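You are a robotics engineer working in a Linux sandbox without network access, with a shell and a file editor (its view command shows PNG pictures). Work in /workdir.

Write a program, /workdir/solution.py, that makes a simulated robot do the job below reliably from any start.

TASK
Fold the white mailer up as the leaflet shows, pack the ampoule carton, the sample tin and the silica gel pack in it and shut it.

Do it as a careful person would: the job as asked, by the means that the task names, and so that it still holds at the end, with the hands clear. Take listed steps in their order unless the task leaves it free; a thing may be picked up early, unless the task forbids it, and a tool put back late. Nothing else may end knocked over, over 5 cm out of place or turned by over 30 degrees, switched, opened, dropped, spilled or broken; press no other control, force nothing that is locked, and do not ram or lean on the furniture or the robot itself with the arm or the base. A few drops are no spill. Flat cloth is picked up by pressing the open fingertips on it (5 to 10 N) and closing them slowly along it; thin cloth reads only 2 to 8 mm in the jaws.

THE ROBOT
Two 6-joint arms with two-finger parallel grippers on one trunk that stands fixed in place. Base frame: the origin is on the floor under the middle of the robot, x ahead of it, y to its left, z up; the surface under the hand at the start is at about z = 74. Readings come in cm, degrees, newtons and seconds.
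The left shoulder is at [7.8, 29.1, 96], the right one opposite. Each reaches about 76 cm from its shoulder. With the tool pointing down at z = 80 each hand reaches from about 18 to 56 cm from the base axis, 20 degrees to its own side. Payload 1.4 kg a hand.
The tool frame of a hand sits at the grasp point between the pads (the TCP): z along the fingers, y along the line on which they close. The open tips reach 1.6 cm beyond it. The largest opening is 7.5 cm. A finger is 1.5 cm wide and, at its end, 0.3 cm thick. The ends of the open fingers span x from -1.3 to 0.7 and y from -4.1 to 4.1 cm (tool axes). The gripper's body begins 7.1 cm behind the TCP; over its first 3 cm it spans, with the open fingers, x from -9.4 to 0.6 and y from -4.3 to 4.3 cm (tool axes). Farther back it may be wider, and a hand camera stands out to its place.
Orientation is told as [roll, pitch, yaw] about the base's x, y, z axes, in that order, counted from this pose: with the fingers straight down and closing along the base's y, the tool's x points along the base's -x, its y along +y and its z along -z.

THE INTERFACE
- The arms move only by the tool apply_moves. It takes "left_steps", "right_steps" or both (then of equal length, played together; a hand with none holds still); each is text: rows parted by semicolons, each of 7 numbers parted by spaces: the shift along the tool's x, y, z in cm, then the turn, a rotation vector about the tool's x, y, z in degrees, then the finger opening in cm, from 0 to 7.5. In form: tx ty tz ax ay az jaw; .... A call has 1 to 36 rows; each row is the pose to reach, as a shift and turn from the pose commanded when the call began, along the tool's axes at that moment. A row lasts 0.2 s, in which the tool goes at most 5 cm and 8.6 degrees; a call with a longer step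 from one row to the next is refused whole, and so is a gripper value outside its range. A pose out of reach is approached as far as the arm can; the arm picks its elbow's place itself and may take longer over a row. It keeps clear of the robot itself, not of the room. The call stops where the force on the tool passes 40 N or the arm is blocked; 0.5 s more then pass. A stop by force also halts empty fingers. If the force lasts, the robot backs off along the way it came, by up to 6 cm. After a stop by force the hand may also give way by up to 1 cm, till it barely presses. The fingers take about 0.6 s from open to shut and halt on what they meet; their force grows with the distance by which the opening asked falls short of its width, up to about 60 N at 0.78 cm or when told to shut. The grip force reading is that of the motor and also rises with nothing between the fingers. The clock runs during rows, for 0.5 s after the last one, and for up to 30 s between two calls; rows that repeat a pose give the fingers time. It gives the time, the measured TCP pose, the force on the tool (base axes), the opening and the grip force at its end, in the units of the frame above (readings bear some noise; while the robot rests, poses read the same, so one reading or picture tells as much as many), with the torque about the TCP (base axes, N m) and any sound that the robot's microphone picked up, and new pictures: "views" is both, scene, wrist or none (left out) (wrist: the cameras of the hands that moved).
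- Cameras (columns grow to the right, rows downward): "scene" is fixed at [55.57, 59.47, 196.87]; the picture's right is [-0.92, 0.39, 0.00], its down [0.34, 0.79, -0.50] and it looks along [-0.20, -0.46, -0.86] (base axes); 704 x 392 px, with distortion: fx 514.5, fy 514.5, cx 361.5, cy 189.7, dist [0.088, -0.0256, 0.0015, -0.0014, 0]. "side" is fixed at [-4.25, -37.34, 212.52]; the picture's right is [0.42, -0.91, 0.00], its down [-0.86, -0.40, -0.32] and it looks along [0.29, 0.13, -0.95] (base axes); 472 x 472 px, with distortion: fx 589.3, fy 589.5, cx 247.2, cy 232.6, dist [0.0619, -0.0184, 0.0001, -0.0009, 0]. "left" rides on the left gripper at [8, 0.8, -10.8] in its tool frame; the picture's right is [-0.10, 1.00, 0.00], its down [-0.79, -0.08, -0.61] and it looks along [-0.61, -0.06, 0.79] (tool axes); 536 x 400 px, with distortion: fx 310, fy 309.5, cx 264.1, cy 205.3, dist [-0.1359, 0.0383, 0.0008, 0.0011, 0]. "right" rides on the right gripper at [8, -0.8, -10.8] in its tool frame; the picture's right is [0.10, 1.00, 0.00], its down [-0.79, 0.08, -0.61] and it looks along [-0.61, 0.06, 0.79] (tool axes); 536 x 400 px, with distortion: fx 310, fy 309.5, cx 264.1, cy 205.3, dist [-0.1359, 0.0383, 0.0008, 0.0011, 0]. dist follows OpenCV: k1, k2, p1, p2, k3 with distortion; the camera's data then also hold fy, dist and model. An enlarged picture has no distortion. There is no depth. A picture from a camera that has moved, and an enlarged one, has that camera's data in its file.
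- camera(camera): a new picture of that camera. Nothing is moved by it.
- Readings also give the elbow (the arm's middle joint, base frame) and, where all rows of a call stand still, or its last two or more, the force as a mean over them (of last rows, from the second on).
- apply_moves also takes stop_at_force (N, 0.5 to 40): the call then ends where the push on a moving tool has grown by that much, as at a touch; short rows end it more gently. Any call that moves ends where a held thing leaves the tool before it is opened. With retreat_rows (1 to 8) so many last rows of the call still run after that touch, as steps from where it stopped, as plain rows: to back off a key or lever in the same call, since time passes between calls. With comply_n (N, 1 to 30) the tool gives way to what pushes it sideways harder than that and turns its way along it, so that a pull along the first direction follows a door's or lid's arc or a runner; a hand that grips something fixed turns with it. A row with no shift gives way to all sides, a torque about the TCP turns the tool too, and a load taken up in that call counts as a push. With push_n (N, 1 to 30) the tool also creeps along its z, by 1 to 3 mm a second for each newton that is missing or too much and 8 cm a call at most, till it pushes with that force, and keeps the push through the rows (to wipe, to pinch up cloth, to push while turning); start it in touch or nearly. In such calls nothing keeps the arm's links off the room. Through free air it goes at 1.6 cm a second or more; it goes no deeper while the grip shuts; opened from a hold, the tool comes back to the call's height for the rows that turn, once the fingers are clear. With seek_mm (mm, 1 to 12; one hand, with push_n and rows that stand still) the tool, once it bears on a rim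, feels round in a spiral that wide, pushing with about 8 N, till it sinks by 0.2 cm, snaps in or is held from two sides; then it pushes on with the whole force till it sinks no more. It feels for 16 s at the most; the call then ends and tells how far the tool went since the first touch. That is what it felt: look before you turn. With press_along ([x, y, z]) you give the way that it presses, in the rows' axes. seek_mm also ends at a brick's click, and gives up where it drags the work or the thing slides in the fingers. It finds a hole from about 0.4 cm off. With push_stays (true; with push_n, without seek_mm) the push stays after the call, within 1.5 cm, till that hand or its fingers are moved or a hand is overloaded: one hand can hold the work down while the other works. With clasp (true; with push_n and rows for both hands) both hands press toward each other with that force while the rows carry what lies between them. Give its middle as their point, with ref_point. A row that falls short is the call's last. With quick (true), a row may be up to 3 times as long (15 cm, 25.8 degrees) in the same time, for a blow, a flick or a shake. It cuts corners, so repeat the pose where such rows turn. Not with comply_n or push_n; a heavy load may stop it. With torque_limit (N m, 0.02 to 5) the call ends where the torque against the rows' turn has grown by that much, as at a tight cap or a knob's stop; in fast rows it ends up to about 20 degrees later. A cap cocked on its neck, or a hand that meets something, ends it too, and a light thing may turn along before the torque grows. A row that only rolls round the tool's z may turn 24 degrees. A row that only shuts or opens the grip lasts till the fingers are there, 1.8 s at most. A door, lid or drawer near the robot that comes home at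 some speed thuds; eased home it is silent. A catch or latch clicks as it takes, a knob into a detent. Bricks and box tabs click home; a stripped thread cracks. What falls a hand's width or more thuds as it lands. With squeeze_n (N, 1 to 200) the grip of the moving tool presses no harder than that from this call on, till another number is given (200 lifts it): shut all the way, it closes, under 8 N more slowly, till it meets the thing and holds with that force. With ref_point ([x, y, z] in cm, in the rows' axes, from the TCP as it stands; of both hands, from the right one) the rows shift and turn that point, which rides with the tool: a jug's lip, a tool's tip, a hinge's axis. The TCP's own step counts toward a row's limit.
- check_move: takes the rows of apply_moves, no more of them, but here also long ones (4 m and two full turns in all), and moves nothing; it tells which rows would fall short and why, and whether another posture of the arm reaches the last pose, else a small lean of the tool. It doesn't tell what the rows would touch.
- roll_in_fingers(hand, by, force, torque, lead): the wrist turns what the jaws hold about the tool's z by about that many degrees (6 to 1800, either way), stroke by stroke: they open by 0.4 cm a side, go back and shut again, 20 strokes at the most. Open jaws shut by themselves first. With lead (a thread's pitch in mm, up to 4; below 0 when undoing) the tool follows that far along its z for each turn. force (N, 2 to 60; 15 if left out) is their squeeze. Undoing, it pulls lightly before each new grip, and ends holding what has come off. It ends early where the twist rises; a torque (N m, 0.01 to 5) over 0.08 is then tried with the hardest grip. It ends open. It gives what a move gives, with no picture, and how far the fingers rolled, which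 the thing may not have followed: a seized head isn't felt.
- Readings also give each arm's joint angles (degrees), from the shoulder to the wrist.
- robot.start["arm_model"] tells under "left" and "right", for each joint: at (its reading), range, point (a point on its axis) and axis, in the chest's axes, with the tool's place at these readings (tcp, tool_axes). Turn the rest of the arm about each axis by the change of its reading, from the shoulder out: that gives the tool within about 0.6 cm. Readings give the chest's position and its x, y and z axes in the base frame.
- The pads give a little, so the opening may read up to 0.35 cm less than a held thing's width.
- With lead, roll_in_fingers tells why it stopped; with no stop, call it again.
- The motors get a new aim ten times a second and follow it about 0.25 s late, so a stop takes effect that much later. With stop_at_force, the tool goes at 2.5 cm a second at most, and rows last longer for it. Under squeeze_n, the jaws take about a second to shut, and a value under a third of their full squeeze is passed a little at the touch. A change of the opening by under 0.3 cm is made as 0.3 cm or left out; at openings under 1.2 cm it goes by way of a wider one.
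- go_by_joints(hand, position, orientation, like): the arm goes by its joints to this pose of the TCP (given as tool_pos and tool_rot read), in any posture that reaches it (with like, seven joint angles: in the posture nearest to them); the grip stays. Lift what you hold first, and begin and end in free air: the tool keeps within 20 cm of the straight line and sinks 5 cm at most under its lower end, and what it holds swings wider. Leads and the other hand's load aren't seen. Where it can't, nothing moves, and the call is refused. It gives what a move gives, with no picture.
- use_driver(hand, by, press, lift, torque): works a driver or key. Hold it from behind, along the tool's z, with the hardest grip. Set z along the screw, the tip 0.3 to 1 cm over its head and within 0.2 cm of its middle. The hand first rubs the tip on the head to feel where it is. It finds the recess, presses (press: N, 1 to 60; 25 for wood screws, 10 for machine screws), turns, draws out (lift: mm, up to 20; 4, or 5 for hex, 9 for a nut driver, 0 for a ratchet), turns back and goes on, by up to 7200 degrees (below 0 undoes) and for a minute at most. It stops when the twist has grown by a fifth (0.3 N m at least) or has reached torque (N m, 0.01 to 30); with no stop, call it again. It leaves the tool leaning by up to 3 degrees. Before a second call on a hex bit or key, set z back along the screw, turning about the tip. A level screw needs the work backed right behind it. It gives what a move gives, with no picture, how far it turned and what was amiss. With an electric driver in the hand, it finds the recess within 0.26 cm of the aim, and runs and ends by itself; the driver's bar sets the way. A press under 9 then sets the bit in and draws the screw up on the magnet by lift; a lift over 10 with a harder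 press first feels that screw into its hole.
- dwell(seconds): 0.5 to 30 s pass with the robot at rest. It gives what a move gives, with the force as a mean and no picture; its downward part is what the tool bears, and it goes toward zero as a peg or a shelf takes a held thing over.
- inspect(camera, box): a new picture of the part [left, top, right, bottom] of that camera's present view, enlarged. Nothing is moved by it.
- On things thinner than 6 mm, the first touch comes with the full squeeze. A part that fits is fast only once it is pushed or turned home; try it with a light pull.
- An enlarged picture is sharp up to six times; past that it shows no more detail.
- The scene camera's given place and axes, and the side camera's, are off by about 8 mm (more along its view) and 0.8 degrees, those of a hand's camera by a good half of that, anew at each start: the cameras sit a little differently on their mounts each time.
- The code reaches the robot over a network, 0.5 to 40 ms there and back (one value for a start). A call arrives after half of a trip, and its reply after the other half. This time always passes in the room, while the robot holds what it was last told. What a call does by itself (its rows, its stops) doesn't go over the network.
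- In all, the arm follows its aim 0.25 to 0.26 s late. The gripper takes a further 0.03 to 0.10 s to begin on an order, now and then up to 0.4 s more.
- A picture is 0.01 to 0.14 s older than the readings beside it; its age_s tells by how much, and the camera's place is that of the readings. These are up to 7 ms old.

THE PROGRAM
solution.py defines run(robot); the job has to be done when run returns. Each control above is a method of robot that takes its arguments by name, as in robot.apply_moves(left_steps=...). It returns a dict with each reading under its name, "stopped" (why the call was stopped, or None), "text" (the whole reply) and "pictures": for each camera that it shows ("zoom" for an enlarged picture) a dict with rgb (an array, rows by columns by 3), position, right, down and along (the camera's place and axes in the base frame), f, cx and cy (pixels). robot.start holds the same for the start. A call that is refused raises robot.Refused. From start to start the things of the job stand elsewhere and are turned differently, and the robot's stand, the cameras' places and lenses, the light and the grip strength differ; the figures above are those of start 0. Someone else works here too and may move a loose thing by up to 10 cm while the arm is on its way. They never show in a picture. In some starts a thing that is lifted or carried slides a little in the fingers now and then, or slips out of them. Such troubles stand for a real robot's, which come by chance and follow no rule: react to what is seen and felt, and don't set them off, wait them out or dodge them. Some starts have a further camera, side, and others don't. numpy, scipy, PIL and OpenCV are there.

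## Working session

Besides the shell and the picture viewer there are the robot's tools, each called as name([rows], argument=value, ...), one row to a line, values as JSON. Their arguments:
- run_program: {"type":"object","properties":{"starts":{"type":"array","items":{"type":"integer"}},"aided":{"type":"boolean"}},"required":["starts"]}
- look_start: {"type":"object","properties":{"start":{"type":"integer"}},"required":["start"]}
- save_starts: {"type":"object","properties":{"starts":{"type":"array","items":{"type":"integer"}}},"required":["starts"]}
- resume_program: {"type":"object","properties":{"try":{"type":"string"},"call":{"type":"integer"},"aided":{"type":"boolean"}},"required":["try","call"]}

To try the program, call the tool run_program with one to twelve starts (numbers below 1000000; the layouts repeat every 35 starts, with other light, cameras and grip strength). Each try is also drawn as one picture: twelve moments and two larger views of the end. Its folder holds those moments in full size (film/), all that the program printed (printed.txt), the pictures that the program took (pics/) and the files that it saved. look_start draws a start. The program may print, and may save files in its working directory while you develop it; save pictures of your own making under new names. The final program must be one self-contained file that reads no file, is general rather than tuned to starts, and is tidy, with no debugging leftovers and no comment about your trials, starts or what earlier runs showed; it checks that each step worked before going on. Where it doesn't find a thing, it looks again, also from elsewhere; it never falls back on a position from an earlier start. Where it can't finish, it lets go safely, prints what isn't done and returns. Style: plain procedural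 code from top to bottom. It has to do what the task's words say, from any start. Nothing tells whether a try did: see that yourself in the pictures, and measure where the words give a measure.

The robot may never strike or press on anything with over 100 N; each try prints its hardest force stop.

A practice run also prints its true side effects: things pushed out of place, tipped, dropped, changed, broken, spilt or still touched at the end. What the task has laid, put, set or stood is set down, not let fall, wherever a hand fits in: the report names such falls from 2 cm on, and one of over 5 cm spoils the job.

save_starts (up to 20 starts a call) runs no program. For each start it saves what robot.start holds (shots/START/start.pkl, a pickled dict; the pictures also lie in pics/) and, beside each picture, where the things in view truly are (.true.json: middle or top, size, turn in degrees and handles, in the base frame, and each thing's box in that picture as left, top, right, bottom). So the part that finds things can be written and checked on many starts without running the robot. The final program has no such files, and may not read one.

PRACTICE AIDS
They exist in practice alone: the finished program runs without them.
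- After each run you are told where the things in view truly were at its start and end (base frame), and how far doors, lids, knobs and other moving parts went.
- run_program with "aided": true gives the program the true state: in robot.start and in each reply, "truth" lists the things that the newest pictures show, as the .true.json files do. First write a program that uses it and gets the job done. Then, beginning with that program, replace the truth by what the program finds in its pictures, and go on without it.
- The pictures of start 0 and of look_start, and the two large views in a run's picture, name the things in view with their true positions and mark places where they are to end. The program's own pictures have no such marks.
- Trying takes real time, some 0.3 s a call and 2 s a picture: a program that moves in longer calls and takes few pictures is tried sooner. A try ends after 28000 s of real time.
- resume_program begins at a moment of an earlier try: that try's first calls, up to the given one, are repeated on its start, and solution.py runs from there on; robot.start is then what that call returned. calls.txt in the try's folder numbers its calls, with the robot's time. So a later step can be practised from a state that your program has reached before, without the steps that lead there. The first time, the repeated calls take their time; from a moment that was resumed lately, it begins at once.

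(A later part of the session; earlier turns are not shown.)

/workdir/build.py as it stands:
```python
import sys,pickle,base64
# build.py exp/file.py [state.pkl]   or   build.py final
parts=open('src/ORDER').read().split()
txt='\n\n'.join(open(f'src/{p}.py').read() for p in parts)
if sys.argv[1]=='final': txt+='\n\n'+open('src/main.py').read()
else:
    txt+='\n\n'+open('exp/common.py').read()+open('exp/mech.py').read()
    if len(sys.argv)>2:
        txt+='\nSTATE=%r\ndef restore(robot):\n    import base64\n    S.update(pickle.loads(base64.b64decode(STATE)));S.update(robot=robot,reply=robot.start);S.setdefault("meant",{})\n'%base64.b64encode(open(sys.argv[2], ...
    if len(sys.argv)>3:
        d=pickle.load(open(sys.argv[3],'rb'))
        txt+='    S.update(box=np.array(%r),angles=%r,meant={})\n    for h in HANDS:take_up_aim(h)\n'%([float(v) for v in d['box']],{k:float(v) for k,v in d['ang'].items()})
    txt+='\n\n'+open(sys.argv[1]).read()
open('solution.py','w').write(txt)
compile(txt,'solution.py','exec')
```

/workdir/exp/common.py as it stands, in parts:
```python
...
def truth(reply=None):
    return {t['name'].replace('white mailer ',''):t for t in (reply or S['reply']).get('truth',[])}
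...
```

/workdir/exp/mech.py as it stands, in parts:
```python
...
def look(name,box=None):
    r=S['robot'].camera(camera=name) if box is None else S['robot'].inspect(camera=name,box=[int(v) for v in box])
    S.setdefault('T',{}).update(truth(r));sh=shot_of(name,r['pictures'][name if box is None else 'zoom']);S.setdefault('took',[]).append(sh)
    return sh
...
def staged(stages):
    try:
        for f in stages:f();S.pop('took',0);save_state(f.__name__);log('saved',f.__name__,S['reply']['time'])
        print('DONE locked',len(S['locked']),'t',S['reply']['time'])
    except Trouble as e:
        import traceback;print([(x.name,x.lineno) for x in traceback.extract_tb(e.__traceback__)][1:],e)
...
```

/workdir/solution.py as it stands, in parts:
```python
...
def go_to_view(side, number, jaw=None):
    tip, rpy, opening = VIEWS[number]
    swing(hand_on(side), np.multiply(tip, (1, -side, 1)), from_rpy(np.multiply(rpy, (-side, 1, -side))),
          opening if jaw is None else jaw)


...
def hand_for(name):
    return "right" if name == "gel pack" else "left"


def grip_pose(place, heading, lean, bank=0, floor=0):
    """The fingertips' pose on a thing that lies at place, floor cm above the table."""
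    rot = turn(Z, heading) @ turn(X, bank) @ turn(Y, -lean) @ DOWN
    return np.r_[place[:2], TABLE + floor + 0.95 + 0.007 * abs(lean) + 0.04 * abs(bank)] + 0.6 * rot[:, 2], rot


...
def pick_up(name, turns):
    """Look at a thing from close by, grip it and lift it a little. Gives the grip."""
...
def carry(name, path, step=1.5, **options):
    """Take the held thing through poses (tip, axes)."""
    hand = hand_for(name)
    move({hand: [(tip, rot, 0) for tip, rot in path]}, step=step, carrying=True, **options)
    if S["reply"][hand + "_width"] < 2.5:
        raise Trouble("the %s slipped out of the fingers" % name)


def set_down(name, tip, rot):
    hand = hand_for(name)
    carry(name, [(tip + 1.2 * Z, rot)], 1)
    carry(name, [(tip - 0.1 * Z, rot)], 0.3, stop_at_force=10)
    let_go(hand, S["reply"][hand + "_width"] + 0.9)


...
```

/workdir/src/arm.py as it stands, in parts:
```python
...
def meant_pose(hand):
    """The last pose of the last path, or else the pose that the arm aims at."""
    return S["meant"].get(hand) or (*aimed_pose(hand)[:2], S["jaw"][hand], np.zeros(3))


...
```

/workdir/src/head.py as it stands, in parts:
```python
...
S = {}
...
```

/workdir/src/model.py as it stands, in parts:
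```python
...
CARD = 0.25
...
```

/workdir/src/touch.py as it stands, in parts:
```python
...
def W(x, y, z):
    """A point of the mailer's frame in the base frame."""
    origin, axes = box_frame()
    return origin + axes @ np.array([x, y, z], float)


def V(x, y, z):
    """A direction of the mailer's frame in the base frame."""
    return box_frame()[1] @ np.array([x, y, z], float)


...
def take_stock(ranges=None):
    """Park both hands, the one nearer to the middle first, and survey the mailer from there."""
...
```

```bash
cd /workdir; cat > src/pack.py <<'E'
# ---------------------------------------------------------------- packing
# For each thing, in the order of packing: how far right of the tray's middle it comes down and ends,
# the hand's heading there, and the least and the most that the hand may lean.
BERTHS = {"carton": (0.9, 0.9, 90, 12, 28), "tin": (-5.1, -3.7, 0, 0, 20), "gel pack": (5.9, 4.9, 180, 0, 15)}


def pack_thing(name):
    """Carry a thing low over the table, lift it over the wall, lower it beside its neighbour and close up."""
    entry, x, heading, least, most = BERTHS[name]
    hand = hand_for(name)
    side = 1 if hand == "right" else -1
    go_to_view(-side, 0)
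    _, lean, _ = pick_up(name, (90, 270) if name == "gel pack" else (0, 180))
    tilt = abs(np.clip(lean, least, most) - lean)
    tip, rot = grip_pose(W(x, 0.35, 0), S["box"][2] + heading, np.clip(lean, least, most), 0, CARD + 0.02 * tilt)
    start = meant_pose(hand)
    carry(name, [(start[0] + 3.5 * Z, start[1])] + [(tip + V(across - x, 0, up), rot) for across, up in
                 ((19 * side, 3.5), (16 * side, 8), (entry, 8), (entry, 3))])
    carry(name, [(tip + V(entry - x, 0, 1), rot)], 0.5, stop_at_force=10)
    set_down(name, tip, rot)
    S["things"][name] = np.r_[W(x, 0.35, 0)[:2], S["box"][2] + 90]


def pack():
    for name in BERTHS:
        pack_thing(name)
        S.setdefault("views", []).append(look(hand_for(name)))
        take_stock()
        S["views"] += S["took"]
E
python3 - <<'E'
p='/workdir/src/arrange.py';s=open(p).read()
s=s.replace('''    carry(name, [(tip + 1.2 * Z, rot)], 1)
    carry(name, [(tip - 0.1 * Z, rot)], 0.3, stop_at_force=10)''','''    carry(name, [(tip + 0.6 * Z, rot), (tip - 0.1 * Z, rot)], 0.35, stop_at_force=10)''');open(p,'w').write(s)
E
cat > tools/callat.py <<'E'
import sys,re
d='runs/'+sys.argv[1];t=[l.split()[2] for l in open(d+'/detail.txt') if l.startswith('saved '+sys.argv[2]+' ')][0] if not sys.argv[2][0].isdigit() else sys.argv[2]
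print([l.strip() for l in open(d+'/calls.txt') if l[0].isdigit() and abs(float(l.split()[1])-float(t))<.25])
E
python3 tools/callat.py 100_start5 fold_sides
cat > exp/p1.py <<'E'
def run(robot):
    restore(robot);staged([pack]);pickle.dump(dict(views=S.pop('views'),T=truth(robot.camera(camera='left')),T2=S['T']),open('views.pkl','wb'));staged([shut])
E
python3 build.py exp/p1.py runs/100_start5/fold_sides.pkl
```

```text
['358 566.9 s apply_moves', '359 566.9 s camera', '360 567.0 s camera', '361 567.0 s inspect']
```

```bash
cd /workdir; wc -l src/*.py exp/*.py; cat build.py
```

```text
   233 src/arm.py
   308 src/arrange.py
   122 src/calib.py
   299 src/fold.py
    50 src/head.py
   137 src/lid.py
    59 src/model.py
    29 src/pack.py
    49 src/steps.py
   262 src/survey.py
   154 src/table.py
   154 src/touch.py
    80 src/vision.py
     2 exp/a1.py
    23 exp/cal.py
    48 exp/common.py
   512 exp/common_old.py
    11 exp/e1.py
    17 exp/e2.py
    15 exp/e3.py
    16 exp/e4.py
    13 exp/e5.py
     8 exp/e6.py
    19 exp/e7.py
    12 exp/e8.py
    22 exp/f1.py
    17 exp/f2.py
    27 exp/f3.py
     3 exp/full.py
    38 exp/g1.py
    43 exp/g2.py
    17 exp/g3.py
     8 exp/g4.py
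    12 exp/g5.py
    13 exp/h1.py
     8 exp/h2.py
     6 exp/h3.py
    15 exp/h4.py
     3 exp/h5.py
     6 exp/h6.py
     9 exp/h7.py
    12 exp/h8.py
    35 exp/k1.py
     9 exp/l1.py
     8 exp/l2.py
     8 exp/l3.py
     6 exp/l4.py
    15 exp/l5.py
    13 exp/m1.py
    22 exp/m2.py
     8 exp/m3.py
    54 exp/mech.py
   158 exp/mech_078.py
   219 exp/mech_086.py
   291 exp/mech_088.py
    23 exp/n1.py
     2 exp/p1.py
  3762 total
import sys,pickle,base64
# build.py exp/file.py [state.pkl]   or   build.py final
parts=open('src/ORDER').read().split()
txt='\n\n'.join(open(f'src/{p}.py').read() for p in parts)
if sys.argv[1]=='final': txt+='\n\n'+open('src/main.py').read()
else:
    txt+='\n\n'+open('exp/common.py').read()+open('exp/mech.py').read()
    if len(sys.argv)>2:
        txt+='\nSTATE=%r\ndef restore(robot):\n    import base64\n    S.update(pickle.loads(base64.b64decode(STATE)));S.update(robot=robot,reply=robot.start);S.setdefault("meant",{})\n'%base64.b64encode(open(sys.argv[2],'rb').read())
    if len(sys.argv)>3:
        d=pickle.load(open(sys.argv[3],'rb'))
        txt+='    S.update(box=np.array(%r),angles=%r,meant={})\n    for h in HANDS:take_up_aim(h)\n'%([float(v) for v in d['box']],{k:float(v) for k,v in d['ang'].items()})
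    txt+='\n\n'+open(sys.argv[1]).read()
open('solution.py','w').write(txt)
compile(txt,'solution.py','exec')
```

```bash
cd /workdir; cat src/head.py src/model.py src/arm.py
```

```text
"""Fold the white mailer, pack the carton, the tin and the gel pack in it and shut it.

Lengths are in cm and angles in degrees unless a name says otherwise."""
import re

import cv2
import numpy as np
from scipy.ndimage import map_coordinates, maximum_filter, uniform_filter
from scipy.spatial.transform import Rotation

HANDS = ("left", "right")
CAMERAS = (*HANDS, "scene")
S = {}


class Trouble(Exception):
    """A step did not work and cannot be made good."""


def turn(axis, degrees):
    """The rotation about a unit axis."""
    x, y, z = axis
    k = np.array([[0, -z, y], [z, 0, -x], [-y, x, 0.0]])
    a = np.radians(degrees)
    return np.eye(3) + np.sin(a) * k + (1 - np.cos(a)) * (k @ k)


def from_vector(degrees):
    size = np.linalg.norm(degrees)
    return turn(np.asarray(degrees) / size, size) if size > 1e-12 else np.eye(3)


def to_vector(rot):
    return np.degrees(Rotation.from_matrix(rot).as_rotvec())


def unit(v):
    v = np.asarray(v, float)
    return v / np.linalg.norm(v, axis=-1, keepdims=True)


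def wrap(degrees):
    return (degrees + 180) % 360 - 180


def cross(a, b):
    return a[..., [1, 2, 0]] * b[..., [2, 0, 1]] - a[..., [2, 0, 1]] * b[..., [1, 2, 0]]


X, Y, Z = np.eye(3)
# ---------------------------------------------------------------- the mailer's shape
TABLE = 74.0
CARD = 0.25


def mirrored(outline):
    return [(-x, y) for x, y in outline]


def flipped(outline):
    return [(x, -y) for x, y in outline]


def make_panels():
    """Name -> (parent, point on the crease, crease direction, outline), all as on the flat blank.

    x runs to the mailer's right and y toward its lid. A positive angle folds a panel up."""
    ear = [(9.0, 6.15), (14.2, 6.25), (14.55, 6.65), (14.55, 10.6), (12.05, 12.0), (9.0, 12.25)]
    wall = [(9.32, -6.05), (15.83, -6.05), (15.83, 6.05), (9.32, 6.05)]
    top = [(15.83, -5.7), (16.5, -5.7), (16.5, 5.7), (15.83, 5.7)]
    inner = [(16.5, -5.68), (22.92, -5.37), (22.92, 5.37), (16.5, 5.68)]
    wing = [(8.21, 12.65), (9.8, 13.1), (11.2, 14.1), (12.6, 15.7), (13.88, 17.7), (13.88, 21.45), (8.21, 23.4)]
    tuck = [(7.83, 23.84), (7.83, 27.8), (7.25, 29.1), (5.9, 29.7)]
    notch = [(1.0, -12.42), (0.7, -11.7), (0.0, -11.42), (-0.7, -11.7), (-1.0, -12.42)]
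    panels = {
        "base": (None, (0, -5.9), (1, 0), [(-9.32, -5.9), (9.32, -5.9), (9.32, 5.9), (-9.32, 5.9)]),
        "front": ("base", (0, -5.9), (-1, 0), [(-9.0, -12.42), (-9.0, -5.9), (9.0, -5.9), (9.0, -12.42)] + notch),
        "back": ("base", (0, 5.9), (1, 0), [(-9.0, 5.9), (9.0, 5.9), (9.0, 12.4), (-9.0, 12.4)]),
        "lid": ("back", (0, 12.4), (1, 0), [(-8.21, 12.4), (8.21, 12.4), (8.21, 23.84), (-8.21, 23.84)]),
        "tuck": ("lid", (0, 23.84), (1, 0), tuck + mirrored(tuck)[::-1]),
    }
    for name, s in (("R", 1), ("L", -1)):
        side = list if s > 0 else mirrored
        panels["front ear " + name] = ("front", (9.0 * s, 0), (0, -s), side(flipped(ear)))
        panels["back ear " + name] = ("back", (9.0 * s, 0), (0, -s), side(ear))
        panels["wall " + name] = ("base", (9.32 * s, 0), (0, -s), side(wall))
        panels["top " + name] = ("wall " + name, (15.83 * s, 0), (0, -s), side(top))
        panels["inner " + name] = ("top " + name, (16.5 * s, 0), (0, -s), side(inner))
        panels["wing " + name] = ("lid", (8.21 * s, 0), (0, -s), side(wing))
    return panels


PANELS = make_panels()


def panel_frames(angles):
    """Name -> (rotation, shift) that take a panel from the flat blank to its place when the creases have these angles."""
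    frames = {}
    for name, (parent, point, direction, _) in PANELS.items():
        rot, shift = frames.get(parent, (np.eye(3), np.zeros(3)))
        bend, point = turn((*direction, 0), angles.get(name, 0)), np.array([*point, CARD / 2])
        frames[name] = (rot @ bend, shift + rot @ (point - bend @ point))
    return frames


def on_panel(name, angles, x, y, off=0.0):
    """Where a point of a panel is in the mailer's frame; off leads from the card's middle to its inner face."""
    rot, shift = panel_frames(angles)[name]
    return rot @ (x, y, CARD / 2 + off) + shift
# ---------------------------------------------------------------- the arms
JOINTS = [0, 1, 3, 4, 5, 6]
DOWN = np.diag([-1.0, 1.0, -1.0])
TIP = np.array([-0.12, 0.0, 1.6])
STIFFNESS = np.array([260, 330, 320, 22, 17, 10.0])  # of the joints, N m per radian
# What is unknown about an arm: joint zeros, sag, base shift, base tilt, camera shift, camera tilt.
ERROR_MEAN = np.r_[np.zeros(6), 0, 0.03, 0.04, 0.55, 0.15, 0, np.zeros(12)]
ERROR_SPREAD = np.r_[0.4, 0.4, 0.4, 2.5, 2.5, 2.5, 0.001, 0.05, 0.08, 0.15, 0.2, 0.001,
                     1.2, 1.2, 0.8, 0.3, 0.4, 0.1, 0.45, 0.45, 0.45, 0.45, 0.45, 0.45]


def from_rpy(rpy):
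    return turn(Z, rpy[2]) @ turn(Y, rpy[1]) @ turn(X, rpy[0]) @ DOWN


def to_rpy(rot):
    return Rotation.from_matrix(rot @ DOWN).as_euler("xyz", degrees=True)


def set_up(robot):
    start = robot.start
    chest, axes = np.array(start["chest position"]), np.array(start["chest axes"]).T
    S.update(robot=robot, reply=start, arm={}, error={}, aim={}, jaw={}, meant={}, clicks=0, locked={},
             angles=dict.fromkeys(PANELS, 0.0), tints={}, things={}, packed=[], lays=[], sightings=[])
    for hand in HANDS:
        m = start["arm_model"][hand]
        S["arm"][hand] = dict(
            at=np.array(m["at"])[JOINTS], limits=np.array(m["range"])[JOINTS],
            points=np.array(m["point"])[JOINTS] @ axes.T + chest, axes=unit(np.array(m["axis"])[JOINTS] @ axes.T),
            tcp=axes @ m["tcp"] + chest, rot=Rotation.from_matrix(axes @ np.array(m["tool_axes"]).T).as_matrix())
        S["error"][hand] = ERROR_MEAN.copy()
        S["aim"][hand] = read_pose(hand)
        S["jaw"][hand] = start[hand + "_width"]


def read_pose(hand):
    return np.array(S["reply"][hand + "_tool_pos"]), from_rpy(S["reply"][hand + "_tool_rot"])


def read_joints(hand):
    return np.array(S["reply"][hand + "_joint angles"])[JOINTS]


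def chain(hand, q):
    """The TCP's place and axes, and each joint's place and axis, as the motors would read them."""
    arm = S["arm"][hand]
    rot, shift, points, axes = np.eye(3), np.zeros(3), [], []
    for point, axis, angle in zip(arm["points"], arm["axes"], q - arm["at"]):
        points.append(rot @ point + shift)
        axes.append(rot @ axis)
        rot = rot @ turn(axis, angle)
        shift = points[-1] - rot @ point
    return rot @ arm["tcp"] + shift, rot @ arm["rot"], np.array(points), np.array(axes)


def weight_torques(hand, q):
    p, rot, points, axes = chain(hand, q)
    middles = [(points[1] + points[2]) / 2, (points[2] + points[3]) / 2, points[4], p + rot @ (-4.4, 0, -10)]
    torques = np.zeros(6)
    for middle, mass, last in zip(middles, (1.3, 1.0, 0.7, 0.8), (2, 3, 4, 6)):
        torques[:last] += (axes[:last] * cross(middle - points[:last], -0.098 * mass * Z)).sum(1)
    return torques


def true_chain(hand, q, error=None, torques=None):
    """Like chain, but where the arm truly is."""
    error = S["error"][hand] if error is None else error
    torques = weight_torques(hand, q) if torques is None else torques
    p, rot, points, axes = chain(hand, q + error[:6] + error[6:12] * torques)
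    foot, tilt = S["arm"][hand]["points"][0], from_vector(error[15:18])
    shift = foot + error[12:15] - tilt @ foot
    return tilt @ p + shift, tilt @ rot, points @ tilt.T + shift, axes @ tilt.T


def solve(hand, tip, rot, q, rounds=30):
    """The joint readings that truly bring the fingertips to a pose, and by how much they miss it.

    Near the end of the reach the attitude gives way before the place does."""
    low, high = (S["arm"][hand]["limits"] + (2, -2)).T
    low[2] = 12
    for weight in (20, 4):
        for _ in range(rounds):
            p, now, points, axes = true_chain(hand, q)
            p = p + now @ TIP
            miss = np.r_[tip - p, np.radians(weight * to_vector(rot @ now.T))]
            if np.linalg.norm(miss) < 0.01:
                return q, 0.0
            jac = np.vstack([cross(axes, p - points).T, weight * axes.T])
            for _ in range(2):
                step = np.degrees(np.linalg.solve(jac.T @ jac + (0.5 + miss @ miss) * np.eye(6), jac.T @ miss))
                jac[:, ((q <= low) & (step < 0)) | ((q >= high) & (step > 0))] = 0
            q = np.clip(q + step * min(1, 25 / max(np.abs(step).max(), 1e-9)), low, high)
    return q, np.linalg.norm(miss)


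def tip_pose(hand):
    """Where the middle between the fingertips truly is, and the tool's axes."""
    q = read_joints(hand)
    p, rot = true_chain(hand, q)[:2]
    p = p + read_pose(hand)[0] - chain(hand, q)[0]
    return p + rot @ TIP, rot


def aimed_pose(hand):
    """The true pose that the arm was last told to take, and the joint readings that go with it."""
    p, rot = S["aim"][hand]
    q = read_joints(hand)
    for _ in range(4):
        now, now_rot, points, axes = chain(hand, q)
        jac = np.vstack([cross(axes, now - points).T, 20 * axes.T])
        miss = np.r_[p - now, np.radians(20 * to_vector(rot @ now_rot.T))]
        q = q + np.degrees(np.linalg.solve(jac.T @ jac + 0.5 * np.eye(6), jac.T @ miss))
    p, rot = true_chain(hand, q)[:2]
    return p + rot @ TIP, rot, q


def bridge(start, end):
    """Rows that lead from one (TCP place, axes) to another (TCP place, axes, opening) in allowed steps."""
    twist = to_vector(end[1] @ start[1].T)
    count = int(max(np.linalg.norm(end[0] - start[0]) / 1.0, np.linalg.norm(twist) / 4)) + 1
    return [(start[0] + t * (end[0] - start[0]), from_vector(t * twist) @ start[1], end[2])
            for t in np.arange(1, count + 1) / count]


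def padded(rows):
    count = max(map(len, rows.values()))
    return {hand: poses + poses[-1:] * (count - len(poses)) for hand, poses in rows.items()}


def send(rows, carrying=False, **options):
    """Play rows of (TCP place, axes, opening) as the motors read them, for one hand or both.

    Card that slides out of the jaws ends a call; the remaining rows are then played on.
    Gives False if the touch that was asked for by stop_at_force came."""
    for hand in rows:
        S["meant"].pop(hand, None)
    while len(next(iter(rows.values()))):
        steps = {}
        for hand, poses in rows.items():
            p0, rot0 = S["aim"][hand]
            steps[hand + "_steps"] = ";".join(
                " ".join("%.3f" % v for v in (*(rot0.T @ (p - p0)), *to_vector(rot0.T @ rot), np.clip(jaw, 0, 7.5)))
                for p, rot, jaw in poses[:36])
        reply = S["reply"] = S["robot"].apply_moves(**steps, **options)
        S["clicks"] += sum(line.count("click") for line in reply["text"].split("\n") if "heard" in line)
        for hand, poses in rows.items():
            S["aim"][hand], S["jaw"][hand] = poses[:36][-1][:2], poses[:36][-1][2]
        if reply["stopped"] and "left the tool" in reply["stopped"] and not carrying:
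            row = int(re.search(r"row (\d+)", reply["stopped"]).group(1))
            rest = {hand: rows[hand][min(row, len(rows[hand]) - 1):] if hand in rows else [(*S["aim"][hand], S["jaw"][hand])]
                    for hand in HANDS}
            S["aim"] = {hand: read_pose(hand) for hand in HANDS}
            lead = padded({hand: bridge(S["aim"][hand], rest[hand][0]) for hand in HANDS})
            rows = padded({hand: lead[hand] + rest[hand][1:] for hand in HANDS})
        elif reply["stopped"]:
            S["aim"], S["meant"] = {hand: read_pose(hand) for hand in HANDS}, {}
            if "stop_at_force" in options and "left the tool" not in reply["stopped"]:
                return False
            raise Trouble(reply["stopped"])
        else:
            for hand in rows:
                if hand + " hand out of reach" in reply["text"]:
                    take_up_aim(hand)
                    raise Trouble("the %s hand fell short of its pose" % hand)
            rows = {hand: poses[36:] for hand, poses in rows.items()}
    return True


def take_up_aim(hand):
    """Make the robot aim at the pose that the hand has, after a call that left its aim unknown."""
    p, rot = S["aim"][hand] = read_pose(hand)
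    S["meant"].pop(hand, None)
    try:
        S["reply"] = S["robot"].go_by_joints(hand=hand, position=p.tolist(), orientation=to_rpy(rot).tolist())
    except S["robot"].Refused:
        pass


def move(paths, step=2.5, **options):
    """Take the fingertips through true poses (tip, axes, opening[, push in N]), at most step cm in a row.

    paths holds one list of poses for each hand that moves; the lists are played together.
    A push is made by aiming the soft joints beyond the pose."""
    paths = {hand: [(np.asarray(pose[0], float), *pose[1:], np.zeros(3))[:4] for pose in path] for hand, path in paths.items()}
    last = {hand: meant_pose(hand) for hand in paths}
    joints = {hand: aimed_pose(hand)[2] for hand in paths}
    rows = {hand: [] for hand in paths}
    for i in range(max(map(len, paths.values()))):
        goals = {hand: path[min(i, len(path) - 1)] for hand, path in paths.items()}
        turns = {hand: to_vector(goals[hand][1] @ last[hand][1].T) for hand in paths}
        count = max(max(np.linalg.norm(goals[hand][0] - last[hand][0]) / step,
                        np.linalg.norm(goals[hand][3] - last[hand][3]) / 5,
                        np.linalg.norm(turns[hand]) / min(7.0, 3 + 2.5 * step), 1) for hand in paths)
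        count = int(np.ceil(count - 1e-6))
        for hand in paths:
            (p0, rot0, jaw0, push0), (p1, _, jaw1, push1) = last[hand], goals[hand]
            for t in np.arange(1, count + 1) / count:
                tip = p0 + t * (p1 - p0)
                q, miss = solve(hand, tip, from_vector(t * turns[hand]) @ rot0, joints[hand])
                if miss > 1.5:
                    raise Trouble("the %s hand cannot reach %s" % (hand, np.round(p1, 1)))
                joints[hand] = q
                points, axes = chain(hand, q)[2:]
                give = np.degrees(cross(axes, (tip - points) / 100) @ (push0 + t * (push1 - push0)) / STIFFNESS)
                rows[hand].append((*chain(hand, q + give)[:2], jaw0 + t * (jaw1 - jaw0)))
        last = goals
    done = send(rows, **options)
    if done:
        S["meant"].update(last)
    return done


def meant_pose(hand):
    """The last pose of the last path, or else the pose that the arm aims at."""
    return S["meant"].get(hand) or (*aimed_pose(hand)[:2], S["jaw"][hand], np.zeros(3))


def swing(hand, tip, rot, jaw=None, **options):
    """Go through free air by turning all joints evenly, and let the arm settle."""
    q0 = aimed_pose(hand)[2]
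    for roll in (q0[5], 90, -90):
        q1, miss = solve(hand, np.asarray(tip, float), rot, np.r_[q0[:5], roll])
        if miss < 0.05:
            break
    if miss > 1.5:
        raise Trouble("the %s hand cannot reach %s" % (hand, np.round(tip, 1)))
    jaw = S["jaw"][hand] if jaw is None else jaw
    for count in range(2, 200):
        poses = [S["aim"][hand]] + [chain(hand, q0 + t * (q1 - q0))[:2] for t in np.arange(1, count + 1) / count]
        if all(np.linalg.norm(b[0] - a[0]) < 4.5 and np.linalg.norm(to_vector(b[1] @ a[1].T)) < 8
               for a, b in zip(poses, poses[1:])):
            break
    return send({hand: [(p, r, jaw) for p, r in poses[1:] + poses[-1:] * 2]}, **options)
```

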